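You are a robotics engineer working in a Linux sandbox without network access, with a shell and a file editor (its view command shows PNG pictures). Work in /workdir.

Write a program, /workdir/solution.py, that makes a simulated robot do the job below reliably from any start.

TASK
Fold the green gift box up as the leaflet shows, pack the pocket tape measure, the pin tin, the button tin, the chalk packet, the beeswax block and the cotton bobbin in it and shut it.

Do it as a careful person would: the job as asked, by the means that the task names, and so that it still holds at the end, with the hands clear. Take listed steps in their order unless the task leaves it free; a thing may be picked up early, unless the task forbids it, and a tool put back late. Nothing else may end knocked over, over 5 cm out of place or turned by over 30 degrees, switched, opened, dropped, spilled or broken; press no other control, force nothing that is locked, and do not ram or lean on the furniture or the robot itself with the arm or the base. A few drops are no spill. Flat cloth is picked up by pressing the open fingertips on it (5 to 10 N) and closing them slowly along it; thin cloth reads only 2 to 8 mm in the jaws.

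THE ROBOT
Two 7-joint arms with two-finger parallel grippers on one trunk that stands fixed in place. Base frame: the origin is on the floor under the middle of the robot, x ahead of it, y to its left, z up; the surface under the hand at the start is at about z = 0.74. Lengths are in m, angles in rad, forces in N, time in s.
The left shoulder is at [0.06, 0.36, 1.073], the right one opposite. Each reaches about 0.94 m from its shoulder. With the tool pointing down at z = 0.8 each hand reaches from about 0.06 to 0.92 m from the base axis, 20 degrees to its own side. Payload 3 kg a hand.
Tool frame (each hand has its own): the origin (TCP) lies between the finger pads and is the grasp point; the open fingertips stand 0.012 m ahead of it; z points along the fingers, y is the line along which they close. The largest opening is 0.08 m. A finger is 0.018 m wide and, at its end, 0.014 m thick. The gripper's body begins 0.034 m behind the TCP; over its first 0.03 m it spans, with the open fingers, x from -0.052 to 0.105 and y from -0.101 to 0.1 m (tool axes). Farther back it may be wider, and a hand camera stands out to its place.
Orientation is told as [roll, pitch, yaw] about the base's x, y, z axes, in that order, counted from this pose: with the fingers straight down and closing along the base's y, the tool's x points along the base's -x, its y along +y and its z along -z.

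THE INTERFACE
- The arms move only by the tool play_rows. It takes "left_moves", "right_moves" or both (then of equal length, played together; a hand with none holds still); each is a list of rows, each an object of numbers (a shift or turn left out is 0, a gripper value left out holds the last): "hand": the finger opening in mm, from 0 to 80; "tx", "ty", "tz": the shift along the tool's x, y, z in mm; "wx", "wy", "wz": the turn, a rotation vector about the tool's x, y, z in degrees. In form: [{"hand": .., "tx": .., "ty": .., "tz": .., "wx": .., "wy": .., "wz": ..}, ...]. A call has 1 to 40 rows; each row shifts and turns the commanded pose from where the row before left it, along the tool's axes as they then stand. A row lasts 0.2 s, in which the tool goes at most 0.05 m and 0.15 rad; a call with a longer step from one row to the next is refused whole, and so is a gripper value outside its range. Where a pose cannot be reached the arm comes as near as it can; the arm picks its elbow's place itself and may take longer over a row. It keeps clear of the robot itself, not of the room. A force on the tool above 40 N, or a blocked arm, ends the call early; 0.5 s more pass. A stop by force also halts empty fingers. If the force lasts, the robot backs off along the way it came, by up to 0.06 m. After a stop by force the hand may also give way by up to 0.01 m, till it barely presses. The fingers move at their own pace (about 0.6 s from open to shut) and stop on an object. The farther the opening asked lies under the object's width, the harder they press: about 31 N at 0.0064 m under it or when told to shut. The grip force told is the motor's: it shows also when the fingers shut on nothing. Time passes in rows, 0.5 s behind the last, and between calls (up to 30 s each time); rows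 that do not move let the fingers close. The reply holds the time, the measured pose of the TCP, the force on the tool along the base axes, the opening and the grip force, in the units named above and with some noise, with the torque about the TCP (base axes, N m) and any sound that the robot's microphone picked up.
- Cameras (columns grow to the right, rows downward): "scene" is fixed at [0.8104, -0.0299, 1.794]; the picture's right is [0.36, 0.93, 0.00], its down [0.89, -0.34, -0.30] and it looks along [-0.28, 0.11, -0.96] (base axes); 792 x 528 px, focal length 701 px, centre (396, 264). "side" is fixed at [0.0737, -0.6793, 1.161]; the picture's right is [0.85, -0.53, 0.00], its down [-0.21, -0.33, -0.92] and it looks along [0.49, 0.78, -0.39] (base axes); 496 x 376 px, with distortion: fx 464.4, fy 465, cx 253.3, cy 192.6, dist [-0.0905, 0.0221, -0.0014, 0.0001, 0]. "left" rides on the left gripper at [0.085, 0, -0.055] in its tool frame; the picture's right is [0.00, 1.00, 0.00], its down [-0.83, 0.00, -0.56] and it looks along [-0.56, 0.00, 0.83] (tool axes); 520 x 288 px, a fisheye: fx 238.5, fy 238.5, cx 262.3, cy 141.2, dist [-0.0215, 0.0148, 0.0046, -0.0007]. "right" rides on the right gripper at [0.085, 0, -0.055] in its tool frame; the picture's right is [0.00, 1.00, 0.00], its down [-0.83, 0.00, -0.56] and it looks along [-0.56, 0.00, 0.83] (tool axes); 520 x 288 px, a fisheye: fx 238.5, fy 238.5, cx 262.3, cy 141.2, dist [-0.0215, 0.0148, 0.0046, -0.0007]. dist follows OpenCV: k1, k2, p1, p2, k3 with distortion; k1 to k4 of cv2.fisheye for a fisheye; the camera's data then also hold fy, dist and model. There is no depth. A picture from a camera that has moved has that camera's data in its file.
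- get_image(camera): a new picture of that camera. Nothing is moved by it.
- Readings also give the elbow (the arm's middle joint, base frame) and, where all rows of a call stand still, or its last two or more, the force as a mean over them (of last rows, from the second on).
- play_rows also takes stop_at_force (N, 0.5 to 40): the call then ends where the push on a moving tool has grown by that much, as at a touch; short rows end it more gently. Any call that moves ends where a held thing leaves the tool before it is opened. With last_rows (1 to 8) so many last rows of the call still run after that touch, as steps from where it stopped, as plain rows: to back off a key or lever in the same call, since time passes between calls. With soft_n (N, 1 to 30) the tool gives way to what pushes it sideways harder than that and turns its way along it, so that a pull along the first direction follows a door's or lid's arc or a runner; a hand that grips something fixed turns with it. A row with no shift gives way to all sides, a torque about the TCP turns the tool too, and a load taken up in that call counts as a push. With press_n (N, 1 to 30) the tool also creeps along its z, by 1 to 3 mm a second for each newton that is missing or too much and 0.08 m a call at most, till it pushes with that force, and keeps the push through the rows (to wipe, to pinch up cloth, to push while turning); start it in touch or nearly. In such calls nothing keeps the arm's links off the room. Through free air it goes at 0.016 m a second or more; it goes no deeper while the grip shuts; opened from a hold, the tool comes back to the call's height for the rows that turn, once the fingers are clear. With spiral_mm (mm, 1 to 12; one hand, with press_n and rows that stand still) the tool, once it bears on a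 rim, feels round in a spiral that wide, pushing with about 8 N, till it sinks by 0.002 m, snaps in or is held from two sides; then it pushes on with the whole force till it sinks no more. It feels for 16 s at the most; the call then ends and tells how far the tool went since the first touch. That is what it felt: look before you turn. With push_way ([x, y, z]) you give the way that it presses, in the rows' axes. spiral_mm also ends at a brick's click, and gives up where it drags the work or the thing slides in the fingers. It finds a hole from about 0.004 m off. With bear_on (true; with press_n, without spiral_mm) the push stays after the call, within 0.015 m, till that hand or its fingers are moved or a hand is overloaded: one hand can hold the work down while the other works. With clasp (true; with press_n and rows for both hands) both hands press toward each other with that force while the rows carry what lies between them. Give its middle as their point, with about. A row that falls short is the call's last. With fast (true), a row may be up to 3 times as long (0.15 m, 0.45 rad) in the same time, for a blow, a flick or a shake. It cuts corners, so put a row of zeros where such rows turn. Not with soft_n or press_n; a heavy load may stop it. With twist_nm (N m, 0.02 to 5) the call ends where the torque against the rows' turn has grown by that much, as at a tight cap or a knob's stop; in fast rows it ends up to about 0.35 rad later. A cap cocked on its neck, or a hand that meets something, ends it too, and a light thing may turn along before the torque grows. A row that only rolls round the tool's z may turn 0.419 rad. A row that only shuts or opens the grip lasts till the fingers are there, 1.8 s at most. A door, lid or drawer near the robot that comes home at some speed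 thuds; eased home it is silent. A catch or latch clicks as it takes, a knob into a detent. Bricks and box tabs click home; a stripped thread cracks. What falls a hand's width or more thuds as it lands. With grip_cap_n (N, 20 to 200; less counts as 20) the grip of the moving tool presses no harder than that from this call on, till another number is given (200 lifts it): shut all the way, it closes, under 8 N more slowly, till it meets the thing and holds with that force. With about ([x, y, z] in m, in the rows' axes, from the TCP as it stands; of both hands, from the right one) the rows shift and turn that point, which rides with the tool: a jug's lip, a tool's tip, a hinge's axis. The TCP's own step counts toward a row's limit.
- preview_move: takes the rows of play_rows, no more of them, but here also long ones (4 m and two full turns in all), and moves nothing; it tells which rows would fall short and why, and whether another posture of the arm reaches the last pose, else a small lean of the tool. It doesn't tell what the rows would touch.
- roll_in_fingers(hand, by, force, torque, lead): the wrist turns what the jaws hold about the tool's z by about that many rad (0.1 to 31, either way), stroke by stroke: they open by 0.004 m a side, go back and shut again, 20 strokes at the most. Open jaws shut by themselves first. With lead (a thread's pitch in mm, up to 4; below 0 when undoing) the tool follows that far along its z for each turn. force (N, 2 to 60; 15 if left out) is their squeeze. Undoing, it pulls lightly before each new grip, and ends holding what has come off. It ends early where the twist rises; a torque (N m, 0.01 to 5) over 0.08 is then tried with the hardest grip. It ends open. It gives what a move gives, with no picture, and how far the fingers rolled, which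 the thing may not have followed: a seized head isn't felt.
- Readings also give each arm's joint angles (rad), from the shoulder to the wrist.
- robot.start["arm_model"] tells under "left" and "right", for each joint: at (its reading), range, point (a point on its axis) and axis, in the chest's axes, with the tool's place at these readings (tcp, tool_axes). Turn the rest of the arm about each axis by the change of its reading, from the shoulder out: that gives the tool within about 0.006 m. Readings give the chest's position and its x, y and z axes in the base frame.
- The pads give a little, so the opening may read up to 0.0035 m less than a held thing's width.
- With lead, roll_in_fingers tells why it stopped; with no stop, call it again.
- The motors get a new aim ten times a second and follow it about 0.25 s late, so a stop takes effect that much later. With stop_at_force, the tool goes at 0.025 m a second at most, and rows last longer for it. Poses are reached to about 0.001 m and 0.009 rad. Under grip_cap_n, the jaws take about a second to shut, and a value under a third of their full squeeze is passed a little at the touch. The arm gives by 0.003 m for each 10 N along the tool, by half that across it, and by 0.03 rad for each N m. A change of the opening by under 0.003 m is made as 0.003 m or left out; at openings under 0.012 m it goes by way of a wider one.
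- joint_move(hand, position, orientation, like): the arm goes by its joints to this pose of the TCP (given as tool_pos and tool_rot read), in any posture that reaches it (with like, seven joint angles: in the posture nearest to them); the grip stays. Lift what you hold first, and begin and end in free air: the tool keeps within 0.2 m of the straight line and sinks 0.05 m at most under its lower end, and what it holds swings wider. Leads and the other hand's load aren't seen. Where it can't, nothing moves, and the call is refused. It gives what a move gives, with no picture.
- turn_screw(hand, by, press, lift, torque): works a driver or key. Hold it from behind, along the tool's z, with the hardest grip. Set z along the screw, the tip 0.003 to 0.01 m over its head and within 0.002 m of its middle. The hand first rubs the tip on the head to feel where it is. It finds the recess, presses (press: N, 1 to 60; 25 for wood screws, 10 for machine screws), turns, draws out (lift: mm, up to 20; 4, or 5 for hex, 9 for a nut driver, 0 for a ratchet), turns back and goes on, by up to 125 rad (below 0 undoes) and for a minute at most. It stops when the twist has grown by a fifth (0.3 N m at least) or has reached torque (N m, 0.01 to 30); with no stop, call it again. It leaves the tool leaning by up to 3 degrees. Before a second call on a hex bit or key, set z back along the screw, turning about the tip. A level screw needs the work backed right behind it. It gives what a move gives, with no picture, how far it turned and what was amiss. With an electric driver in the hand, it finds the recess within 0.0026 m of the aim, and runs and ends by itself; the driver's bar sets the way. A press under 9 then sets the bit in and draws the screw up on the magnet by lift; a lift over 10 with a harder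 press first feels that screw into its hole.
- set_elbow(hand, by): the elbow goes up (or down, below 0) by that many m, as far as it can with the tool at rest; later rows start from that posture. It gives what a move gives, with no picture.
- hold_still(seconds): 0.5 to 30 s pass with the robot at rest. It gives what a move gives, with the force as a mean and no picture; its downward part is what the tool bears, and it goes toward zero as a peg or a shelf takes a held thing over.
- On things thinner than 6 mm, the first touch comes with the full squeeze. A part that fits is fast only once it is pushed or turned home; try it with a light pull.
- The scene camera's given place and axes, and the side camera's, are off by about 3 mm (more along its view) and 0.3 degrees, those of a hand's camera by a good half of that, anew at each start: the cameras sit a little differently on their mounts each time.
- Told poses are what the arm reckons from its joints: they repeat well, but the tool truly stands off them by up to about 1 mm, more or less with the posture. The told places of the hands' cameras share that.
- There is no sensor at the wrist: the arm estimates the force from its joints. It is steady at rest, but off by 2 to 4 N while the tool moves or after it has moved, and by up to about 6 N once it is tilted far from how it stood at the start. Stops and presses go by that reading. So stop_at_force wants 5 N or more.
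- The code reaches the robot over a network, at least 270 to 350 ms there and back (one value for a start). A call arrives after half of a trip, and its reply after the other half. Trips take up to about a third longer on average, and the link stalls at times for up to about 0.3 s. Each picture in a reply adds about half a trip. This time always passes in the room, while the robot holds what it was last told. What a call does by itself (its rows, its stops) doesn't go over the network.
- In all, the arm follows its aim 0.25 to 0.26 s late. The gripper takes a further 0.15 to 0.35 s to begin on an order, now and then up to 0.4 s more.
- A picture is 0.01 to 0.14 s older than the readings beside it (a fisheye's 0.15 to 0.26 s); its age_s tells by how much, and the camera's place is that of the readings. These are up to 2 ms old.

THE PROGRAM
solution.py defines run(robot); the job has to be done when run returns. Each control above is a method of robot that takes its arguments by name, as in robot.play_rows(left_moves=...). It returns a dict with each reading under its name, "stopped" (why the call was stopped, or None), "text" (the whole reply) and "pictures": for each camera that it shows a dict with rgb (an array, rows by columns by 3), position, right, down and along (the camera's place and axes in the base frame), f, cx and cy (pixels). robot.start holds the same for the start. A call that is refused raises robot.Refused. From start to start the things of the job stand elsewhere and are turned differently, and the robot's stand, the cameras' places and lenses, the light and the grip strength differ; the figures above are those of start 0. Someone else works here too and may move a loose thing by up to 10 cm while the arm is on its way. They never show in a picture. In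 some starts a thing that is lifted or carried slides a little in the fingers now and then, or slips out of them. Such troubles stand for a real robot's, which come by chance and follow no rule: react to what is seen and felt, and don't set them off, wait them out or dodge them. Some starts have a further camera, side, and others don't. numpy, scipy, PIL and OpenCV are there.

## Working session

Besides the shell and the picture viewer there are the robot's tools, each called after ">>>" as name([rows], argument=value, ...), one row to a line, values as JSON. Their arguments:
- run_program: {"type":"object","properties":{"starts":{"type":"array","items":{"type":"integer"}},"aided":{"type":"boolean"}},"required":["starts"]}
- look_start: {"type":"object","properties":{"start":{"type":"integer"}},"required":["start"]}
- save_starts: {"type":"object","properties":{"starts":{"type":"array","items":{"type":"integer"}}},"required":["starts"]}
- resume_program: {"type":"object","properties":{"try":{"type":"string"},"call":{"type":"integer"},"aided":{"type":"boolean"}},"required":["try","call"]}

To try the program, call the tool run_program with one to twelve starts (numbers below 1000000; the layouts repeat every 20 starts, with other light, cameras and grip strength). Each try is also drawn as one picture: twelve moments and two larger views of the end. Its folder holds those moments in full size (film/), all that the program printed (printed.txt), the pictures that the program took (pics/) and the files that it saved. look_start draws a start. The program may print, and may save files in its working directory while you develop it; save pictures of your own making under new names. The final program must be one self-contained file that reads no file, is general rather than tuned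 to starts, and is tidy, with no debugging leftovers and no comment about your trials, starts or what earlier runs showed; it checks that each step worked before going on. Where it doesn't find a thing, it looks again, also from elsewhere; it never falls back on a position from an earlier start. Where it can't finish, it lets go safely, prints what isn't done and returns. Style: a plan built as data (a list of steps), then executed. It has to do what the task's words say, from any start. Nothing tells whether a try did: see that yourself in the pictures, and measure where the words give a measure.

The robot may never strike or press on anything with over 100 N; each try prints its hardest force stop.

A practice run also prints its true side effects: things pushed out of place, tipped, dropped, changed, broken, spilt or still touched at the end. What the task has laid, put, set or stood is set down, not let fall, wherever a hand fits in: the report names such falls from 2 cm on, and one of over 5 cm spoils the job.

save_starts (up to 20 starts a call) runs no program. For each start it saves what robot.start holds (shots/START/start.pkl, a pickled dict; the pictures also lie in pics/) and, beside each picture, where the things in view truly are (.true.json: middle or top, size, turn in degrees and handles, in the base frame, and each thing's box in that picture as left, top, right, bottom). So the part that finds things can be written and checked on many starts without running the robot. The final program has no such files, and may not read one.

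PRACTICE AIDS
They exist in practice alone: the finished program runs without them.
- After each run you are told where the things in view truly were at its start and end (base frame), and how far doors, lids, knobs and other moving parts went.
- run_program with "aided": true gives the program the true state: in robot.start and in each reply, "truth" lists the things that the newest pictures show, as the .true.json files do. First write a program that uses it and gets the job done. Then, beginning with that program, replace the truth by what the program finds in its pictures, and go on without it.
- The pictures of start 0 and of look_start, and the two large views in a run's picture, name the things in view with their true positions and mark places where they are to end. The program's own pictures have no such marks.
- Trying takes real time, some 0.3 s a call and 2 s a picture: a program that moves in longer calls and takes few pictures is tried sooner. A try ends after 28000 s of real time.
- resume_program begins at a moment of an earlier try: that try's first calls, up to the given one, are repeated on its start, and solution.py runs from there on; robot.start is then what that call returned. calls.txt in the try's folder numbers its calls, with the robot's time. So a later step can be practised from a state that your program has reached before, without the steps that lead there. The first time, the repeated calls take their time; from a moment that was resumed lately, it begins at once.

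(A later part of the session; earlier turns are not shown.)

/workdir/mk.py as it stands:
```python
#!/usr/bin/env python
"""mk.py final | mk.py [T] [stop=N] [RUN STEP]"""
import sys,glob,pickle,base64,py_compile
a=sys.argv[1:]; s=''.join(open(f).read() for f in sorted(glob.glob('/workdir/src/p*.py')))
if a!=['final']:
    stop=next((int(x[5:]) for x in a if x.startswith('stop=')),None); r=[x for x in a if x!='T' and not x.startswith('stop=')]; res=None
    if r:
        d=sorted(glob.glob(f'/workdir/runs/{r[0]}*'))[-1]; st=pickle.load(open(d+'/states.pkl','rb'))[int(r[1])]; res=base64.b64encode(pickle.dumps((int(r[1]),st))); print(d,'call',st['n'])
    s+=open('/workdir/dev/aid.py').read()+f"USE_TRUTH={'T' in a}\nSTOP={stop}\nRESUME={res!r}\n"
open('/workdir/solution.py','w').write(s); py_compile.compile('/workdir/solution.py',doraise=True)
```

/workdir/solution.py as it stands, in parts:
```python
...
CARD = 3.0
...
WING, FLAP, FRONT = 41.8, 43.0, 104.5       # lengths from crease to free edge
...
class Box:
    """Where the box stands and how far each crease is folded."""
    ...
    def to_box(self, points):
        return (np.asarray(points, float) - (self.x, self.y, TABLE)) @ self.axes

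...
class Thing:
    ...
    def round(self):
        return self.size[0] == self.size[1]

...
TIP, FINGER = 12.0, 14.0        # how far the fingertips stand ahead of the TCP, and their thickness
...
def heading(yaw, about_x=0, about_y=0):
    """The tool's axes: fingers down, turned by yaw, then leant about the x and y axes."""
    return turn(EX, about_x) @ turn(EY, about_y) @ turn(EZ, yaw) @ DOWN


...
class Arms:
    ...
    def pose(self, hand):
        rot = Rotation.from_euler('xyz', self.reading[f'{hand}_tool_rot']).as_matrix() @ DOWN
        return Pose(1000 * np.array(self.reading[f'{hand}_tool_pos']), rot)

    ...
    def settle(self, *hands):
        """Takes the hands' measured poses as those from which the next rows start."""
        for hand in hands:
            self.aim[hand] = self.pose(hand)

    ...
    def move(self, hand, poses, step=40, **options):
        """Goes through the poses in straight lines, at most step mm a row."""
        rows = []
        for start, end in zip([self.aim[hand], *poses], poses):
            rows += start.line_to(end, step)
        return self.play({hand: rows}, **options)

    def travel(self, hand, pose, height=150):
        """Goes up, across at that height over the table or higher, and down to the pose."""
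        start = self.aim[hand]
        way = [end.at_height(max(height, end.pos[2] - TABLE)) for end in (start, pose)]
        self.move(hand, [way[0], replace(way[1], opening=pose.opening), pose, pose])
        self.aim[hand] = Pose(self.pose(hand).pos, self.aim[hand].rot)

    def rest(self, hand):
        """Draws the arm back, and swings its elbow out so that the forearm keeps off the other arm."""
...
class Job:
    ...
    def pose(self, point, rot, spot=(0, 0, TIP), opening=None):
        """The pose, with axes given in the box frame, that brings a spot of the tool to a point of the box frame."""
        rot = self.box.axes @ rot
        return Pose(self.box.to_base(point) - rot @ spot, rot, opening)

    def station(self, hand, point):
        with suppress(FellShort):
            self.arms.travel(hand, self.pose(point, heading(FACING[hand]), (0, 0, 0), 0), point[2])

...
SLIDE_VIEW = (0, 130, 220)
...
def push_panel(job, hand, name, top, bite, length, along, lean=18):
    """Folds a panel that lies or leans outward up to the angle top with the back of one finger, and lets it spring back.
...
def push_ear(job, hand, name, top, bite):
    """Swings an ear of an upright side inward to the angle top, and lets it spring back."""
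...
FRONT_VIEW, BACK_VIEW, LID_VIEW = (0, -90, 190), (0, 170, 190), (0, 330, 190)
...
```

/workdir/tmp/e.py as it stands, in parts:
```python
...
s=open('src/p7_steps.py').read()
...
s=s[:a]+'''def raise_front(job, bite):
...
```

```bash
cd /workdir && tr() { awk -v a=$2 -v b=$3 '$1>=a && $1<=b' runs/085_start$1/trace.txt | sed -E 's/(ns|fs|nfe|ffe|nbe|fbe|F|T|I)[0-9]+ //g; s/R\[.* J/J/; s/\/.*//'; echo; }; tr 228 108 134; tr 228 160 165;  tr 236 152 178; tr 226 137 143
```

```text
109 t293 392,112 L[103,214,17]F-0,1,1w76e1 J0.54,0.42,-0.33,2.60,0.75,0.20,-0.37
110 t294 392,112 L[103,214,15]F-1,0,6w76e2 J0.53,0.43,-0.32,2.60,0.76,0.19,-0.38
111 t295 392,112 L[103,214,15]F-3,1,14w76e5 J0.53,0.43,-0.32,2.60,0.76,0.19,-0.38
112 t297 396,112 L[111,212,15]F-2,2,1w76e126 J0.54,0.44,-0.33,2.57,0.74,0.21,-0.37
113 t298 396,112 L[105,214,27]F-1,1,1w76e1 J0.58,0.40,-0.38,2.59,0.70,0.23,-0.33
114 t303 396,112 L[0,130,220]F-1,2,1w0e0 J1.07,-0.61,-0.78,2.83,-0.57,0.86,-0.67
116 t308 396,112 L[-0,129,220]F-1,2,1w0e0 J1.07,-0.61,-0.78,2.83,-0.57,0.86,-0.67
117 t310 396,112 L[-0,129,220]F-2,1,2w0e1 J1.07,-0.61,-0.78,2.83,-0.57,0.86,-0.67
119 t316 396,112 L[103,215,17]F-1,2,1w76e1 J0.63,0.45,-0.40,2.57,0.84,0.23,-0.45
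120 t317 396,112 L[103,215,15]F-2,2,7w76e2 J0.62,0.45,-0.39,2.57,0.85,0.22,-0.46
121 t318 396,112 L[103,215,15]F-4,3,14w76e4 J0.61,0.45,-0.39,2.57,0.85,0.22,-0.46
122 t320 404,113 L[120,211,15]F-1,1,4w76e110 J0.62,0.48,-0.41,2.52,0.81,0.26,-0.43
123 t321 404,113 L[102,215,27]F-2,1,1w76e1 J0.66,0.44,-0.46,2.54,0.76,0.27,-0.40
124 t326 404,113 L[1,129,220]F-1,1,2w0e1 J1.17,-0.60,-0.90,2.78,-0.62,0.87,-0.67
126 t331 404,113 L[5,127,220]F-1,1,2w0e0 J1.17,-0.60,-0.90,2.78,-0.62,0.87,-0.67
127 t332 404,113 L[-0,131,220]F-1,1,1w0e1 J1.15,-0.63,-0.88,2.80,-0.63,0.88,-0.66
129 t338 404,113 L[103,214,17]F-1,2,2w76e1 J0.70,0.48,-0.48,2.52,0.89,0.28,-0.49
130 t339 405,113 L[102,213,16]F-4,0,6w76e3 J0.70,0.49,-0.47,2.52,0.89,0.28,-0.50
131 t340 405,113 L[102,214,15]F-6,-2,15w76e5 J0.70,0.49,-0.47,2.52,0.89,0.28,-0.50
132 t342 410,114 L[111,214,16]F-2,0,1w76e103 J0.70,0.50,-0.48,2.50,0.87,0.30,-0.49
133 t344 410,114 L[105,214,27]F-0,1,2w76e1 J0.73,0.47,-0.52,2.51,0.83,0.31,-0.45
134 t348 410,114 L[1,130,220]F-1,0,2w0e1 J1.23,-0.66,-0.97,2.77,-0.69,0.91,-0.62

160 t406 415,115 L[104,214,17]F-2,1,1w76e1 J2.31,-0.60,-2.44,2.45,-1.09,0.42,0.92
161 t408 415,115 L[104,213,15]F-3,2,7w76e2 J2.32,-0.61,-2.45,2.45,-1.10,0.42,0.93
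162 t409 415,115 L[104,213,15]F-5,2,12w76e4 J2.32,-0.61,-2.45,2.45,-1.10,0.42,0.93
163 t413 470,126 L[200,204,15]F-6,3,13w76e5 J2.37,-0.80,-2.39,2.14,-1.01,0.61,0.71
164 t415 470,126 L[103,214,28]F-0,-0,1w76e1 J2.34,-0.77,-2.36,2.15,-0.99,0.63,0.70
165 t420 470,126 L[-1,130,220]F-2,2,0w0e1 J1.65,-0.69,-1.38,2.48,-0.84,1.01,-0.72

153 t388 422,233 L[104,215,18]F-1,-0,0w76e1 J2.21,-0.60,-2.53,2.38,-0.93,0.41,0.49
154 t389 422,233 L[104,215,14]F-1,0,2w76e2 J2.21,-0.61,-2.54,2.37,-0.94,0.41,0.50
155 t391 422,233 L[104,215,14]F-4,-0,14w76e5 J2.17,-0.63,-2.50,2.37,-0.98,0.43,0.52
156 t392 428,231 L[110,211,15]F-1,-0,1w76e76 J2.18,-0.64,-2.49,2.35,-0.97,0.45,0.53
157 t394 428,231 L[105,214,26]F-0,-0,0w76e1 J2.15,-0.61,-2.46,2.36,-0.94,0.46,0.50
158 t399 428,231 L[0,130,220]F-0,-1,-1w0e0 J1.04,-0.75,-1.10,2.73,-0.81,0.99,-0.95
160 t404 428,231 L[-0,129,220]F-1,-1,-1w0e0 J1.04,-0.75,-1.10,2.73,-0.81,0.99,-0.95
161 t406 428,231 L[0,130,220]F-1,-1,-1w0e0 J1.04,-0.75,-1.10,2.73,-0.81,0.99,-0.95
163 t411 428,231 L[102,214,17]F1,0,-1w76e1 J2.19,-0.62,-2.50,2.36,-0.96,0.44,0.51
164 t412 428,231 L[102,214,15]F-2,1,8w76e3 J2.19,-0.63,-2.51,2.35,-0.97,0.44,0.51
165 t413 428,231 L[102,214,15]F-3,1,13w76e5 J2.19,-0.63,-2.51,2.35,-0.97,0.44,0.52
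166 t416 449,221 L[131,193,14]F-2,1,2w76e41 J2.25,-0.68,-2.48,2.27,-0.94,0.49,0.56
167 t417 449,221 L[103,215,26]F-0,1,-1w76e1 J2.22,-0.65,-2.45,2.29,-0.92,0.51,0.54
168 t422 449,221 L[1,130,220]F0,0,2w0e1 J1.19,-0.63,-1.16,2.64,-0.75,0.93,-0.92
170 t427 449,221 L[8,116,220]F1,-0,2w0e0 J1.19,-0.63,-1.16,2.64,-0.75,0.93,-0.92
171 t429 449,221 L[-1,130,220]F0,-1,0w0e1 J1.14,-0.67,-1.15,2.67,-0.77,0.95,-0.98
173 t434 449,221 L[103,215,18]F1,1,1w76e1 J2.25,-0.65,-2.51,2.29,-0.91,0.47,0.48
174 t436 449,221 L[103,215,15]F1,1,2w76e1 J2.25,-0.66,-2.51,2.28,-0.92,0.47,0.48
175 t437 449,221 L[103,215,15]F-3,1,14w76e5 J2.25,-0.66,-2.51,2.28,-0.92,0.47,0.49
176 t440 484,200 L[139,183,15]F-5,3,14w76e5 J2.30,-0.74,-2.46,2.17,-0.93,0.56,0.62
177 t441 484,200 L[103,215,27]F-1,1,-0w76e0 J2.28,-0.72,-2.43,2.19,-0.91,0.57,0.61
178 t446 484,200 L[1,130,220]F-0,1,1w0e1 J1.42,-0.56,-1.31,2.53,-0.72,0.92,-0.85

138 t366 402,162 L[104,214,17]F-1,1,1w76e1 J0.62,0.51,-0.50,2.49,0.88,0.31,-0.65
139 t368 402,162 L[103,214,15]F-2,0,7w76e3 J0.61,0.51,-0.49,2.48,0.89,0.30,-0.66
140 t369 402,162 L[103,214,15]F-3,0,12w76e5 J0.61,0.51,-0.49,2.48,0.89,0.30,-0.66
141 t373 471,183 L[193,239,15]F-7,-1,12w76e5 J0.56,0.68,-0.57,2.20,0.81,0.49,-0.51
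142 t375 472,183 L[104,214,28]F-1,0,-1w76e1 J0.58,0.65,-0.60,2.21,0.78,0.50,-0.49
143 t379 472,183 L[-1,130,220]F0,3,0w0e1 J1.08,-0.27,-0.98,2.56,-0.33,0.77,-1.07
```

```bash
cd /workdir && tr() { awk -v a=$2 -v b=$3 '$1>=a && $1<=b' runs/085_start$1/trace.txt | sed -E 's/(ns|fs|nfe|ffe|nbe|fbe|F|T|I)[0-9]+ //g; s/ J.*//'; echo; }; tr 237 296 301; tr 237 316 336; tr 237 351 365;  tr 224 314 322; tr 238 268 284
```

```text
297 t730 458,211 fl25 L[0,349,102]F1,1,1w0e0 R[-1,-76,68]F-3,-1,16w80e7
298 t731 458,211 fl25 L[0,343,20]F1,-1,1w0e1 R[-1,-76,68]F-4,-2,17w80e7
299 t734 458,211 fl78 L[1,303,43]F2,3,3w0e2 R[-1,-76,68]F-3,-1,16w80e7
300 t736 457,181 fl38 L[1,301,41]F2,-0,1w0e28 R[-0,-76,68]F-0,-1,-1w80e7
301 t737 457,181 fl38 L[1,301,41]F0,0,2w0e1 R[-1,-76,80]F0,0,-1w80e1

317 t772 458,181 fl38 L[-0,349,101]F1,-1,-0w0e1 R[-2,-74,68]F-5,-2,17w79e7
318 t773 458,181 fl38 L[1,344,20]F-0,0,2w0e1 R[-2,-74,68]F-6,-3,18w79e7
319 t777 458,181 fl79 L[1,304,42]F1,4,2w0e2 R[-1,-74,68]F-5,-1,17w79e7
320 t780 458,181 fw91 fl90 L[0,298,14]F0,3,2w0e2 R[-1,-74,68]F-5,-1,18w79e7
321 t782 458,179 fw91 fl93 L[0,295,13]F0,6,2w0e3 R[-1,-75,68]F-3,-2,16w79e7
322 t786 458,179 fw91 fl93 L[0,294,13]F1,6,2w0e3 R[-1,-75,68]F-4,-2,17w79e7
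323 t791 458,147 fl53 L[1,265,106]F1,-2,3w0e1 R[-2,-75,61]F-2,-3,1w79e1
324 t794 458,147 fl53 L[1,243,91]F2,-0,5w0e1 R[-2,-75,61]F-2,-2,1w79e1
325 t800 458,147 L[2,58,182]F1,-0,1w0e2 R[-2,-75,61]F-2,-1,1w79e0
326 t806 458,147 L[2,58,182]F1,-0,2w0e2 R[-2,-75,61]F-1,-1,1w79e1
327 t810 458,147 fl53 L[1,231,128]F1,-0,3w0e1 R[-2,-75,61]F-1,-1,-1w79e1
328 t813 458,147 L[1,363,208]F1,-1,2w0e1 R[-2,-75,61]F-1,-1,1w79e0
329 t815 458,147 L[1,329,259]F1,-0,-0w0e1 R[-2,-75,61]F-0,-1,-0w79e1
331 t820 458,147 fl53 L[-1,350,102]F1,-1,1w0e1 R[-4,-45,61]F-1,-1,0w79e1
332 t821 458,147 fl53 L[1,344,19]F1,-1,2w0e1 R[-4,-45,61]F-1,-2,-2w79e1
333 t825 457,131 fl53 L[1,303,42]F1,1,1w0e2 R[-4,-45,61]F-2,-1,-0w79e1
334 t828 457,124 fl53 L[1,297,13]F-0,-0,1w0e1 R[-4,-45,61]F-1,-2,0w79e1
335 t830 457,123 fl53 L[1,296,12]F-0,0,1w1e5 R[-4,-45,61]F-1,-2,1w79e1
336 t831 457,123 fl53 L[1,296,12]F-0,0,1w0e0 R[-4,-44,73]F-1,-0,-0w79e0

352 t866 458,123 fl53 L[-0,349,102]F1,1,1w0e1 R[-2,-75,68]F-3,-2,18w80e7
353 t867 458,123 fl53 L[-0,343,19]F0,0,2w0e1 R[-2,-75,68]F-3,-1,18w80e7
354 t870 458,123 fl77 L[0,303,42]F1,1,1w0e0 R[-2,-75,68]F-2,-0,17w80e7
355 t874 458,123 nw90 fl91 L[-1,297,13]F1,2,2w0e1 R[-1,-75,68]F-3,-0,16w80e7
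356 t876 458,123 nw90 fl93 L[-0,295,13]F-0,7,1w0e3 R[-1,-75,68]F-3,-1,17w80e7
357 t880 458,123 nw90 fl93 L[0,295,13]F0,7,1w0e3 R[-1,-75,68]F-3,-1,17w80e7
358 t885 458,120 L13 nw90 fl54 B23 L[-1,263,106]F2,-1,2w0e1 R[-1,-76,68]F-3,-4,16w80e7
359 t887 458,119 L14 nw90 fl54 B22 L[-0,242,91]F1,-1,2w0e1 R[-1,-76,68]F-4,-4,16w80e7
360 t894 459,120 L16 nw90 fl54 B91 L[-0,58,184]F1,-0,2w0e0 R[-0,-76,67]F-3,-3,17w80e7
361 t900 459,120 L16 nw90 fl54 B91 L[-0,57,184]F1,-0,2w0e0 R[-1,-75,67]F0,-3,16w80e7
362 t904 459,120 L4 nw90 fl54 B43 L[-0,231,128]F1,-1,3w0e1 R[-1,-75,67]F0,-2,16w80e6
363 t906 459,120 fl54 L[-0,363,208]F-0,-1,-0w0e0 R[-1,-75,67]F0,-2,15w80e6
364 t909 458,116 fl54 L[-0,329,259]F1,-0,1w0e1 R[-2,-76,61]F-2,-2,3w80e1

314 t772 509,112 L3 fw88 fl53 B42 L[-0,247,97]F-2,-1,1w0e1 R[0,-76,68]F-3,-0,14w80e6
315 t779 509,112 L34 fw88 fl53 B92 L[1,25,165]F0,1,1w0e2 R[0,-76,68]F-2,1,12w80e6
316 t782 509,111 B90 L34 nw90 fw88 fl53 L[1,25,165]F-0,0,2w0e2 R[-1,-226,89]F-1,2,0w80e1
317 t787 509,108 L66 nw90 fw88 fl53 B90 L[1,-20,109]F-0,-0,2w0e2 R[-1,-226,89]F-0,2,0w80e1
318 t792 507,99 B88 L67 nw90 fw88 L[1,64,79]F0,-3,2w80e1 R[-1,-225,89]F-0,0,-0w80e2
319 t795 507,93 B90 L60 nw90 fw88 L[0,55,70]F-0,0,-0w80e1 R[-1,-226,89]F-1,1,-0w80e2
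320 t797 508,92 B89 L61 fl53 L[-0,57,70]F-0,-2,1w80e1 R[-1,-122,114]F-1,1,0w24e14
321 t799 508,92 B90 L59 fl53 L[1,56,71]F-0,-1,2w80e1 R[0,-124,114]F-0,0,-0w42e2
322 t801 508,92 B90 L60 fl52 L[0,55,70]F-0,0,1w80e2 R[-0,-124,126]F1,0,-1w42e2

268 t698 504,190 B42 L[-0,333,259]F0,0,-0w0e1 R[-41,35,20]F1,-0,1w46e1
269 t700 504,190 B42 L[-0,333,259]F0,0,-1w0e1 R[-41,34,40]F-0,1,-1w46e1
270 t702 504,190 B42 L[-0,333,259]F1,-0,-1w0e1 R[-3,35,40]F-0,-1,-1w13e0
271 t704 503,190 B42 L[-0,333,259]F1,-0,-1w0e1 R[-22,34,22]F1,-1,0w0e1
272 t706 503,190 B42 L3 nw91 L[-0,333,259]F1,-0,-1w0e1 R[-23,34,112]F0,0,-0w0e1
273 t708 503,190 fl52 L[0,333,259]F0,-0,-1w0e1 R[-1,-20,170]F-0,0,0w0e1
275 t712 503,190 L3 nw91 fw97 fl52 B42 L[-0,333,259]F0,0,-1w0e1 R[135,-323,125]F-1,0,0w80e1
277 t715 503,190 L3 nw91 fw97 fl52 B42 L[-0,333,259]F0,0,-1w0e1 R[133,-368,59]F0,0,0w69e0
278 t717 503,190 L3 nw91 fw97 fl52 B42 L[-0,333,259]F1,-0,-1w0e1 R[133,-368,19]F-1,-0,1w69e0
279 t721 503,190 L3 nw91 fw97 fl52 B42 L[-0,333,259]F1,-0,-1w0e1 R[133,-368,19]F-0,-0,1w44e0
280 t722 503,190 L3 nw91 fw97 fl52 B42 L[-0,333,259]F0,-0,-1w0e1 R[134,-369,83]F1,-0,-1w44e1
281 t726 503,190 fl52 L[-0,333,259]F0,-0,-1w0e1 R[37,-33,83]F-0,-1,0w44e2
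282 t728 503,190 L[-0,333,259]F-0,-0,-1w0e1 R[37,-33,45]F-1,0,-0w44e1
283 t730 503,190 L[-0,333,259]F0,-0,-1w0e1 R[38,-34,22]F-1,1,0w44e1
284 t732 503,190 L[-0,333,259]F0,-0,-1w0e1 R[38,-34,21]F-1,1,-0w52e2
```

```bash
cd /workdir && cat > dev/exp_ik.py <<'E'

def run(robot):
    job = Job(robot); arms = job.arms; out = []
    tr = {x['name']: x for x in robot.start['truth']}
    b = tr.get('green gift box'); bx = b['centre'][0] * 1000 if b else 0
    place = min([(466, (472, 163, 3)), (576, (491, 125, -1)), (509, (487, 200, -1)), (569, (515, 131, 5)), (541, (470, 197, -10)), (390, (440, 120, 0))], key=lambda p: abs(p[0] - bx))[1]
    job.box = Box(*place, {'near side': 89, 'far side': 89})
    _pose = Job.pose
    Job.pose = lambda job, point, rot, spot=(0, 0, TIP), opening=None: _pose(job, np.add(point, (0, 0, 8)), rot, spot, opening)
    _note = Arms.note
    def note(s, r):
        _note(s, r); q = r['left_joint angles']
        out.append(f"  {job.box.to_box(s.pose('left').pos).round()} " + ','.join(f'{v:.2f}' for v in q) + f" el{np.round(1000 * np.array(r['left_elbow']))} " + ('OOR' if 'out of reach' in r['text'] else '') + (r['stopped'] or ''))
        open('log.txt', 'w').write('\n'.join(out) + '\n')
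    Arms.note = note
    Arms.wait = lambda s, t: None
    def elbow(z):
        by = z / 1000 - arms.reading['left_elbow'][2]
        out.append(f'set_elbow {by:.3f}')
        arms.note(robot.set_elbow(hand='left', by=float(by))); out.append(arms.reading['text'][:300].replace('\n', ' | ')); arms.settle('left')
    arms.rest('right')
    out.append(f'PLACE {place}')
    for z in (1150, 1070):
        for what in ('wing', 'ear', 'slide'):
            out.append(f'== {what} {z}')
            try:
                arms.rest('left')
                if what == 'wing':
                    job.station('left', LID_VIEW); elbow(z); push_panel(job, 'left', 'near wing', 161, 6.5, WING, 250); job.station('left', LID_VIEW)
                elif what == 'ear':
                    job.station('left', BACK_VIEW); elbow(z); push_ear(job, 'left', 'near back ear', 140, 0); job.station('left', BACK_VIEW)
                else:
                    keep = job.box; job.box = replace(keep, x=keep.x - 75)
                    job.station('left', SLIDE_VIEW); elbow(z); arms.travel('left', job.pose((103, 214, CARD + 2), heading(0), opening=76)); job.box = keep
                    arms.move('left', [job.pose((103, 214, CARD + 2), heading(0))], 10); job.station('left', SLIDE_VIEW)
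            except (Trouble, robot.Refused) as t:
                out.append(f'TROUBLE {t}')
    open('log.txt', 'w').write('\n'.join(out) + '\n')
E
./mk.py final && cat dev/exp_ik.py >> solution.py && python -m py_compile solution.py
```

```text
(no output)
```

>>> run_program(starts=[226,222,236,227,230,228], aided=true)

```text
start 226: the program ran to its end; ended at 174 s after 51 calls; force stops 0; side effects: none; picture: runs/086_start226/film.png
truly, at the start (base frame, m): green gift box middle [0.466, 0.037, 0.741], turned 12.0 degrees; pocket tape measure middle [0.6, -0.256, 0.749], turned 162.0 degrees; green gift box inside top [0.466, 0.039, 0.743], turned 12.0 degrees; pin tin middle [0.304, -0.157, 0.748], turned -22.0 degrees; button tin middle [0.35, -0.27, 0.749], turned 56.0 degrees; chalk packet middle [0.502, -0.253, 0.748], turned 55.0 degrees; beeswax block middle [0.417, -0.348, 0.749], turned 55.0 degrees; cotton bobbin middle [0.514, -0.385, 0.749], turned 59.0 degrees; green gift box right side middle [0.581, 0.062, 0.741], turned to 0.0 degrees (shut 90.0, open 0.0); green gift box front wall middle [0.489, -0.067, 0.741], turned to -0.0 degrees (shut 90.0, open 0.0); green gift box back wall middle [0.444, 0.142, 0.741], turned to -0.0 degrees (shut 90.0, open 0.0); green gift box wall top middle [0.495, -0.095, 0.741], turned to -0.0 degrees (shut 90.0, open 0.0); green gift box left side middle [0.352, 0.013, 0.741], turned to 0.0 degrees (shut 90.0, open 0.0); green gift box right front ear middle [0.603, -0.043, 0.741], turned to -0.0 degrees (shut 90.0, open 0.0); green gift box right back ear middle [0.558, 0.166, 0.741], turned to 0.0 degrees (shut 90.0, open 0.0); green gift box inner wall middle [0.501, -0.122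, 0.741], turned to -0.0 degrees (shut 90.0, open 0.0)
truly, at the end (base frame, m): green gift box middle [0.466, 0.037, 0.741], turned 12.0 degrees; pocket tape measure middle [0.6, -0.256, 0.749], turned 162.0 degrees; green gift box inside top [0.466, 0.039, 0.743], turned 12.0 degrees; pin tin middle [0.304, -0.157, 0.748], turned -22.0 degrees; button tin middle [0.35, -0.27, 0.749], turned 56.0 degrees; chalk packet middle [0.502, -0.253, 0.748], turned 55.0 degrees; beeswax block middle [0.417, -0.348, 0.749], turned 55.0 degrees; cotton bobbin middle [0.514, -0.385, 0.749], turned 59.0 degrees; green gift box lid middle [0.423, 0.241, 0.741], turned to 0.0 degrees (shut 90.0, open 0.0); green gift box right lid wing middle [0.526, 0.266, 0.741], turned to 0.0 degrees (shut 90.0, open 0.0); green gift box lid flap middle [0.402, 0.336, 0.741], turned to 0.0 degrees (shut 90.0, open 0.0); green gift box back wall middle [0.444, 0.142, 0.741], turned to -0.0 degrees (shut 90.0, open 0.0); green gift box right back ear middle [0.558, 0.166, 0.741], turned to 0.0 degrees (shut 90.0, open 0.0); green gift box left lid wing middle [0.318, 0.222, 0.741], turned to 0.0 degrees (shut 90.0, open 0.0); green gift box inner wall middle [0.501, -0.122, 0.741], turned to -0.0 degrees (shut 90.0, open 0.0); green gift box left back ear middle [0.33, 0.117, 0.741], turned to 0.0 degrees (shut 90.0, open 0.0)
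truly, parts that move: green gift box right side turns from 90 (shut) to 0 (open) degrees: 0 at the start, 0 to 0 on the way, 0 at the end; green gift box front wall turns from 90 (shut) to 0 (open) degrees: -0 at the start, -0 to -0 on the way, -0 at the end; green gift box back wall turns from 90 (shut) to 0 (open) degrees: -0 at the start, -0 to -0 on the way, -0 at the end; green gift box wall top turns from 90 (shut) to 0 (open) degrees: -0 at the start, -0 to -0 on the way, -0 at the end; green gift box left side turns from 90 (shut) to 0 (open) degrees: 0 at the start, 0 to 0 on the way, 0 at the end; green gift box right front ear turns from 90 (shut) to 0 (open) degrees: -0 at the start, -0 to -0 on the way, -0 at the end; green gift box right back ear turns from 90 (shut) to 0 (open) degrees: 0 at the start, 0 to 0 on the way, 0 at the end; green gift box inner wall turns from 90 (shut) to 0 (open) degrees: -0 at the start, -0 to -0 on the way, -0 at the end

start 222: the program ran to its end; ended at 155 s after 48 calls; force stops 0; side effects: none; picture: runs/086_start222/film.png
truly, at the start (base frame, m): green gift box middle [0.576, 0.108, 0.741], turned 1.0 degrees; pocket tape measure middle [0.693, -0.276, 0.749], turned 45.0 degrees; green gift box inside top [0.576, 0.11, 0.743], turned 1.0 degrees; pin tin middle [0.445, -0.156, 0.748], turned 139.0 degrees; button tin middle [0.591, -0.237, 0.749], turned -126.0 degrees; chalk packet middle [0.522, -0.208, 0.748], turned -87.0 degrees; beeswax block middle [0.703, -0.094, 0.749], turned -169.0 degrees; cotton bobbin middle [0.497, -0.316, 0.749], turned -149.0 degrees; leaflet middle [0.844, 0.187, 0.873], turned -79.0 degrees; green gift box back wall middle [0.575, 0.215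, 0.741], turned to -0.0 degrees (shut 90.0, open 0.0); green gift box right side middle [0.693, 0.109, 0.741], turned to 0.0 degrees (shut 90.0, open 0.0); green gift box right back ear middle [0.692, 0.216, 0.741], turned to 0.0 degrees (shut 90.0, open 0.0); green gift box front wall middle [0.578, 0.001, 0.741], turned to -0.0 degrees (shut 90.0, open 0.0); green gift box left side middle [0.46, 0.107, 0.741], turned to 0.0 degrees (shut 90.0, open 0.0); green gift box right front ear middle [0.694, 0.002, 0.741], turned to -0.0 degrees (shut 90.0, open 0.0); green gift box left back ear middle [0.459, 0.213, 0.741], turned to 0.0 degrees (shut 90.0, open 0.0)
truly, at the end (base frame, m): green gift box middle [0.576, 0.108, 0.741], turned 1.0 degrees; pocket tape measure middle [0.693, -0.276, 0.749], turned 45.0 degrees; green gift box inside top [0.576, 0.11, 0.743], turned 1.0 degrees; pin tin middle [0.445, -0.156, 0.748], turned 139.0 degrees; button tin middle [0.591, -0.237, 0.749], turned -126.0 degrees; chalk packet middle [0.522, -0.208, 0.748], turned -87.0 degrees; beeswax block middle [0.703, -0.094, 0.749], turned -169.0 degrees; cotton bobbin middle [0.497, -0.316, 0.749], turned -149.0 degrees; green gift box left back ear middle [0.459, 0.213, 0.741], turned to 0.0 degrees (shut 90.0, open 0.0); green gift box left lid wing middle [0.468, 0.319, 0.741], turned to 0.0 degrees (shut 90.0, open 0.0); green gift box back wall middle [0.575, 0.215, 0.741], turned to -0.0 degrees (shut 90.0, open 0.0); green gift box lid middle [0.574, 0.316, 0.741], turned to 0.0 degrees (shut 90.0, open 0.0); green gift box left side middle [0.46, 0.107, 0.741], turned to 0.0 degrees (shut 90.0, open 0.0); green gift box lid flap middle [0.573, 0.413, 0.741], turned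 to 0.0 degrees (shut 90.0, open 0.0); green gift box right lid wing middle [0.681, 0.321, 0.741], turned to 0.0 degrees (shut 90.0, open 0.0); green gift box right back ear middle [0.692, 0.216, 0.741], turned to 0.0 degrees (shut 90.0, open 0.0)
truly, parts that move: green gift box back wall turns from 90 (shut) to 0 (open) degrees: -0 at the start, -0 to -0 on the way, -0 at the end; green gift box right side turns from 90 (shut) to 0 (open) degrees: 0 at the start, 0 to 0 on the way, 0 at the end; green gift box right back ear turns from 90 (shut) to 0 (open) degrees: 0 at the start, 0 to 0 on the way, 0 at the end; green gift box front wall turns from 90 (shut) to 0 (open) degrees: -0 at the start, -0 to -0 on the way, -0 at the end; green gift box left side turns from 90 (shut) to 0 (open) degrees: 0 at the start, 0 to 0 on the way, 0 at the end; green gift box right front ear turns from 90 (shut) to 0 (open) degrees: -0 at the start, -0 to -0 on the way, -0 at the end; green gift box left back ear turns from 90 (shut) to 0 (open) degrees: 0 at the start, 0 to 0 on the way, 0 at the end; green gift box inner wall turns from 90 (shut) to 0 (open) degrees: -0 at the start, -0 to -0 on the way, -0 at the end

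start 236: the program ran to its end; ended at 179 s after 54 calls; force stops 0; side effects: none; picture: runs/086_start236/film.png
truly, at the start (base frame, m): green gift box middle [0.509, 0.208, 0.741], turned 19.0 degrees; pocket tape measure middle [0.35, -0.023, 0.749], turned -113.0 degrees; green gift box inside top [0.509, 0.209, 0.743], turned 19.0 degrees; pin tin middle [0.459, -0.241, 0.748], turned -135.0 degrees; button tin middle [0.349, -0.13, 0.749], turned 118.0 degrees; chalk packet middle [0.636, -0.178, 0.748], turned 127.0 degrees; beeswax block middle [0.524, -0.093, 0.749], turned -106.0 degrees; cotton bobbin middle [0.442, -0.161, 0.749], turned 69.0 degrees; leaflet middle [0.771, 0.281, 0.873], turned -83.0 degrees; green gift box right front ear middle [0.654, 0.144, 0.741], turned to -0.0 degrees (shut 90.0, open 0.0); green gift box right side middle [0.62, 0.246, 0.741], turned to 0.0 degrees (shut 90.0, open 0.0); green gift box front wall middle [0.544, 0.107, 0.741], turned to -0.0 degrees (shut 90.0, open 0.0); green gift box wall top middle [0.553, 0.08, 0.741], turned to -0.0 degrees (shut 90.0, open 0.0); green gift box inner wall middle [0.562, 0.054, 0.741], turned to -0.0 degrees (shut 90.0, open 0.0); green gift box right back ear middle [0.585, 0.346, 0.741], turned to 0.0 degrees (shut 90.0, open 0.0); green gift box back wall middle [0.474, 0.309, 0.741], turned to -0.0 degrees (shut 90.0, open 0.0)
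truly, at the end (base frame, m): green gift box middle [0.509, 0.208, 0.741], turned 19.0 degrees; pocket tape measure middle [0.35, -0.023, 0.749], turned -113.0 degrees; green gift box inside top [0.509, 0.209, 0.743], turned 19.0 degrees; pin tin middle [0.459, -0.241, 0.748], turned -135.0 degrees; button tin middle [0.349, -0.13, 0.749], turned 118.0 degrees; chalk packet middle [0.636, -0.178, 0.748], turned 127.0 degrees; beeswax block middle [0.524, -0.093, 0.749], turned -106.0 degrees; cotton bobbin middle [0.442, -0.161, 0.749], turned 69.0 degrees; green gift box back wall middle [0.474, 0.309, 0.741], turned to -0.0 degrees (shut 90.0, open 0.0); green gift box lid middle [0.441, 0.405, 0.741], turned to 0.0 degrees (shut 90.0, open 0.0); green gift box right back ear middle [0.585, 0.346, 0.741], turned to 0.0 degrees (shut 90.0, open 0.0); green gift box right lid wing middle [0.541, 0.442, 0.741], turned to 0.0 degrees (shut 90.0, open 0.0); green gift box left back ear middle [0.364, 0.27, 0.741], turned to 0.0 degrees (shut 90.0, open 0.0); green gift box right side middle [0.62, 0.246, 0.741], turned to 0.0 degrees (shut 90.0, open 0.0); green gift box left lid wing middle [0.34, 0.373, 0.741], turned to 0.0 degrees (shut 90.0, open 0.0); green gift box left side middle [0.399, 0.17, 0.741], turned to 0.0 degrees (shut 90.0, open 0.0)
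truly, parts that move: green gift box right front ear turns from 90 (shut) to 0 (open) degrees: -0 at the start, -0 to -0 on the way, -0 at the end; green gift box right side turns from 90 (shut) to 0 (open) degrees: 0 at the start, 0 to 0 on the way, 0 at the end; green gift box front wall turns from 90 (shut) to 0 (open) degrees: -0 at the start, -0 to -0 on the way, -0 at the end; green gift box wall top turns from 90 (shut) to 0 (open) degrees: -0 at the start, -0 to -0 on the way, -0 at the end; green gift box inner wall turns from 90 (shut) to 0 (open) degrees: -0 at the start, -0 to -0 on the way, -0 at the end; green gift box right back ear turns from 90 (shut) to 0 (open) degrees: 0 at the start, 0 to 0 on the way, 0 at the end; green gift box back wall turns from 90 (shut) to 0 (open) degrees: -0 at the start, -0 to -0 on the way, -0 at the end; green gift box lid flap turns from 90 (shut) to 0 (open) degrees: 0 at the start, 0 to 0 on the way, 0 at the end

start 227: the program ran to its end; ended at 153 s after 48 calls; force stops 0; side effects: none; picture: runs/086_start227/film.png
truly, at the start (base frame, m): green gift box middle [0.569, 0.038, 0.741], turned 1.0 degrees; pocket tape measure middle [0.498, -0.224, 0.749], turned -35.0 degrees; green gift box inside top [0.569, 0.04, 0.743], turned 1.0 degrees; pin tin middle [0.685, -0.32, 0.748], turned 176.0 degrees; button tin middle [0.643, -0.215, 0.749], turned -112.0 degrees; chalk packet middle [0.756, -0.197, 0.748], turned -85.0 degrees; beeswax block middle [0.773, -0.332, 0.749], turned 100.0 degrees; cotton bobbin middle [0.772, -0.104, 0.749], turned -104.0 degrees; leaflet middle [0.858, 0.201, 0.873], turned -78.0 degrees; green gift box right back ear middle [0.684, 0.145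, 0.741], turned to 0.0 degrees (shut 90.0, open 0.0); green gift box back wall middle [0.567, 0.145, 0.741], turned to -0.0 degrees (shut 90.0, open 0.0); green gift box right side middle [0.685, 0.039, 0.741], turned to 0.0 degrees (shut 90.0, open 0.0); green gift box right lid wing middle [0.672, 0.251, 0.741], turned to 0.0 degrees (shut 90.0, open 0.0); green gift box lid middle [0.566, 0.246, 0.741], turned to 0.0 degrees (shut 90.0, open 0.0); green gift box left back ear middle [0.451, 0.143, 0.741], turned to 0.0 degrees (shut 90.0, open 0.0); green gift box right front ear middle [0.686, -0.068, 0.741], turned to -0.0 degrees (shut 90.0, open 0.0)
truly, at the end (base frame, m): green gift box middle [0.569, 0.038, 0.741], turned 1.0 degrees; pocket tape measure middle [0.498, -0.224, 0.749], turned -35.0 degrees; green gift box inside top [0.569, 0.04, 0.743], turned 1.0 degrees; pin tin middle [0.685, -0.32, 0.748], turned 176.0 degrees; button tin middle [0.643, -0.215, 0.749], turned -112.0 degrees; chalk packet middle [0.756, -0.197, 0.748], turned -85.0 degrees; beeswax block middle [0.773, -0.332, 0.749], turned 100.0 degrees; cotton bobbin middle [0.772, -0.104, 0.749], turned -104.0 degrees; green gift box left lid wing middle [0.46, 0.248, 0.741], turned to 0.0 degrees (shut 90.0, open 0.0); green gift box lid middle [0.566, 0.246, 0.741], turned to 0.0 degrees (shut 90.0, open 0.0); green gift box lid flap middle [0.565, 0.343, 0.741], turned to 0.0 degrees (shut 90.0, open 0.0); green gift box left back ear middle [0.451, 0.143, 0.741], turned to 0.0 degrees (shut 90.0, open 0.0); green gift box back wall middle [0.567, 0.145, 0.741], turned to -0.0 degrees (shut 90.0, open 0.0); green gift box right lid wing middle [0.672, 0.251, 0.741], turned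 to 0.0 degrees (shut 90.0, open 0.0); green gift box right back ear middle [0.684, 0.145, 0.741], turned to 0.0 degrees (shut 90.0, open 0.0); green gift box left side middle [0.452, 0.037, 0.741], turned to 0.0 degrees (shut 90.0, open 0.0)
truly, parts that move: green gift box right back ear turns from 90 (shut) to 0 (open) degrees: 0 at the start, 0 to 0 on the way, 0 at the end; green gift box back wall turns from 90 (shut) to 0 (open) degrees: -0 at the start, -0 to -0 on the way, -0 at the end; green gift box right side turns from 90 (shut) to 0 (open) degrees: 0 at the start, 0 to 0 on the way, 0 at the end; green gift box right lid wing turns from 90 (shut) to 0 (open) degrees: 0 at the start, 0 to 0 on the way, 0 at the end; green gift box lid turns from 90 (shut) to 0 (open) degrees: 0 at the start, 0 to 0 on the way, 0 at the end; green gift box left back ear turns from 90 (shut) to 0 (open) degrees: 0 at the start, 0 to 0 on the way, 0 at the end; green gift box right front ear turns from 90 (shut) to 0 (open) degrees: -0 at the start, -0 to -0 on the way, -0 at the end; green gift box inner wall turns from 90 (shut) to 0 (open) degrees: -0 at the start, -0 to -0 on the way, -0 at the end

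start 230: the program ran to its end; ended at 157 s after 50 calls; force stops 0; side effects: none; picture: runs/086_start230/film.png
truly, at the start (base frame, m): green gift box middle [0.541, 0.23, 0.741], turned -50.0 degrees; pocket tape measure middle [0.407, -0.094, 0.749], turned -110.0 degrees; green gift box inside top [0.542, 0.231, 0.743], turned -50.0 degrees; pin tin middle [0.464, -0.187, 0.748], turned -94.0 degrees; button tin middle [0.603, -0.043, 0.749], turned -29.0 degrees; chalk packet middle [0.648, 0.033, 0.748], turned 9.0 degrees; beeswax block middle [0.53, -0.216, 0.749], turned -94.0 degrees; cotton bobbin middle [0.616, -0.239, 0.749], turned -122.0 degrees; green gift box left side middle [0.466, 0.32, 0.741], turned to 0.0 degrees (shut 90.0, open 0.0); green gift box front wall middle [0.458, 0.162, 0.741], turned to -0.0 degrees (shut 90.0, open 0.0); green gift box back wall middle [0.623, 0.298, 0.741], turned to -0.0 degrees (shut 90.0, open 0.0); green gift box left front ear middle [0.384, 0.251, 0.741], turned to -0.0 degrees (shut 90.0, open 0.0); green gift box left back ear middle [0.549, 0.388, 0.741], turned to 0.0 degrees (shut 90.0, open 0.0); green gift box wall top middle [0.437, 0.144, 0.741], turned to -0.0 degrees (shut 90.0, open 0.0); green gift box right side middle [0.615, 0.14, 0.741], turned to 0.0 degrees (shut 90.0, open 0.0); green gift box inner wall middle [0.415, 0.126, 0.741], turned to -0.0 degrees (shut 90.0, open 0.0)
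truly, at the end (base frame, m): green gift box middle [0.541, 0.23, 0.741], turned -50.0 degrees; pocket tape measure middle [0.407, -0.094, 0.749], turned -110.0 degrees; green gift box inside top [0.542, 0.231, 0.743], turned -50.0 degrees; pin tin middle [0.464, -0.187, 0.748], turned -94.0 degrees; button tin middle [0.603, -0.043, 0.749], turned -29.0 degrees; chalk packet middle [0.648, 0.033, 0.748], turned 9.0 degrees; beeswax block middle [0.53, -0.216, 0.749], turned -94.0 degrees; cotton bobbin middle [0.616, -0.239, 0.749], turned -122.0 degrees; green gift box left side middle [0.466, 0.32, 0.741], turned to 0.0 degrees (shut 90.0, open 0.0); green gift box left back ear middle [0.549, 0.388, 0.741], turned to 0.0 degrees (shut 90.0, open 0.0); green gift box back wall middle [0.623, 0.298, 0.741], turned to -0.0 degrees (shut 90.0, open 0.0); green gift box left front ear middle [0.384, 0.251, 0.741], turned to -0.0 degrees (shut 90.0, open 0.0); green gift box front wall middle [0.458, 0.162, 0.741], turned to -0.0 degrees (shut 90.0, open 0.0); green gift box left lid wing middle [0.636, 0.447, 0.741], turned to 0.0 degrees (shut 90.0, open 0.0); green gift box wall top middle [0.437, 0.144, 0.741], turned to -0.0 degrees (shut 90.0, open 0.0); green gift box lid middle [0.701, 0.363, 0.741], turned to 0.0 degrees (shut 90.0, open 0.0)
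truly, parts that move: green gift box left side turns from 90 (shut) to 0 (open) degrees: 0 at the start, 0 to 0 on the way, 0 at the end; green gift box front wall turns from 90 (shut) to 0 (open) degrees: -0 at the start, -0 to -0 on the way, -0 at the end; green gift box back wall turns from 90 (shut) to 0 (open) degrees: -0 at the start, -0 to -0 on the way, -0 at the end; green gift box left front ear turns from 90 (shut) to 0 (open) degrees: -0 at the start, -0 to -0 on the way, -0 at the end; green gift box left back ear turns from 90 (shut) to 0 (open) degrees: 0 at the start, 0 to 0 on the way, 0 at the end; green gift box wall top turns from 90 (shut) to 0 (open) degrees: -0 at the start, -0 to -0 on the way, -0 at the end; green gift box right side turns from 90 (shut) to 0 (open) degrees: 0 at the start, 0 to 0 on the way, 0 at the end; green gift box inner wall turns from 90 (shut) to 0 (open) degrees: -0 at the start, -0 to -0 on the way, -0 at the end

start 228: the program ran to its end; ended at 125 s after 37 calls; force stops 0; side effects: none; picture: runs/086_start228/film.png
truly, at the start (base frame, m): green gift box middle [0.39, 0.113, 0.741], turned 7.0 degrees; pocket tape measure middle [0.475, -0.134, 0.749], turned 127.0 degrees; green gift box inside top [0.389, 0.115, 0.743], turned 7.0 degrees; pin tin middle [0.318, -0.18, 0.748], turned -145.0 degrees; button tin middle [0.539, -0.347, 0.749], turned 169.0 degrees; chalk packet middle [0.567, -0.261, 0.748], turned -68.0 degrees; beeswax block middle [0.568, -0.111, 0.749], turned -63.0 degrees; cotton bobbin middle [0.379, -0.286, 0.749], turned 94.0 degrees; green gift box front wall middle [0.403, 0.007, 0.741], turned to -0.0 degrees (shut 90.0, open 0.0); green gift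 box wall top middle [0.406, -0.021, 0.741], turned to -0.0 degrees (shut 90.0, open 0.0); green gift box inner wall middle [0.41, -0.048, 0.741], turned to -0.0 degrees (shut 90.0, open 0.0); green gift box right front ear middle [0.519, 0.021, 0.741], turned to -0.0 degrees (shut 90.0, open 0.0); green gift box right side middle [0.505, 0.128, 0.741], turned to 0.0 degrees (shut 90.0, open 0.0); green gift box left front ear middle [0.287, -0.008, 0.741], turned to -0.0 degrees (shut 90.0, open 0.0); green gift box left side middle [0.274, 0.099, 0.741], turned to 0.0 degrees (shut 90.0, open 0.0); green gift box back wall middle [0.376, 0.219, 0.741], turned to -0.0 degrees (shut 90.0, open 0.0)
truly, at the end (base frame, m): green gift box middle [0.39, 0.113, 0.741], turned 7.0 degrees; pocket tape measure middle [0.475, -0.134, 0.749], turned 127.0 degrees; green gift box inside top [0.389, 0.115, 0.743], turned 7.0 degrees; pin tin middle [0.318, -0.18, 0.748], turned -145.0 degrees; button tin middle [0.539, -0.347, 0.749], turned 169.0 degrees; chalk packet middle [0.567, -0.261, 0.748], turned -68.0 degrees; beeswax block middle [0.568, -0.111, 0.749], turned -63.0 degrees; cotton bobbin middle [0.379, -0.286, 0.749], turned 94.0 degrees; green gift box right back ear middle [0.492, 0.233, 0.741], turned to 0.0 degrees (shut 90.0, open 0.0); green gift box back wall middle [0.376, 0.219, 0.741], turned to -0.0 degrees (shut 90.0, open 0.0); green gift box right lid wing middle [0.469, 0.336, 0.741], turned to 0.0 degrees (shut 90.0, open 0.0); green gift box lid middle [0.364, 0.32, 0.741], turned to 0.0 degrees (shut 90.0, open 0.0); green gift box right side middle [0.505, 0.128, 0.741], turned to 0.0 degrees (shut 90.0, open 0.0); green gift box left back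 ear middle [0.261, 0.204, 0.741], turned to 0.0 degrees (shut 90.0, open 0.0); green gift box lid flap middle [0.352, 0.416, 0.741], turned to 0.0 degrees (shut 90.0, open 0.0); green gift box left lid wing middle [0.258, 0.31, 0.741], turned to 0.0 degrees (shut 90.0, open 0.0)
truly, parts that move: green gift box front wall turns from 90 (shut) to 0 (open) degrees: -0 at the start, -0 to -0 on the way, -0 at the end; green gift box wall top turns from 90 (shut) to 0 (open) degrees: -0 at the start, -0 to -0 on the way, -0 at the end; green gift box inner wall turns from 90 (shut) to 0 (open) degrees: -0 at the start, -0 to -0 on the way, -0 at the end; green gift box right front ear turns from 90 (shut) to 0 (open) degrees: -0 at the start, -0 to -0 on the way, -0 at the end; green gift box right side turns from 90 (shut) to 0 (open) degrees: 0 at the start, 0 to 0 on the way, 0 at the end; green gift box left front ear turns from 90 (shut) to 0 (open) degrees: -0 at the start, -0 to -0 on the way, -0 at the end; green gift box left side turns from 90 (shut) to 0 (open) degrees: 0 at the start, 0 to 0 on the way, 0 at the end; green gift box back wall turns from 90 (shut) to 0 (open) degrees: -0 at the start, -0 to -0 on the way, -0 at the end
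```

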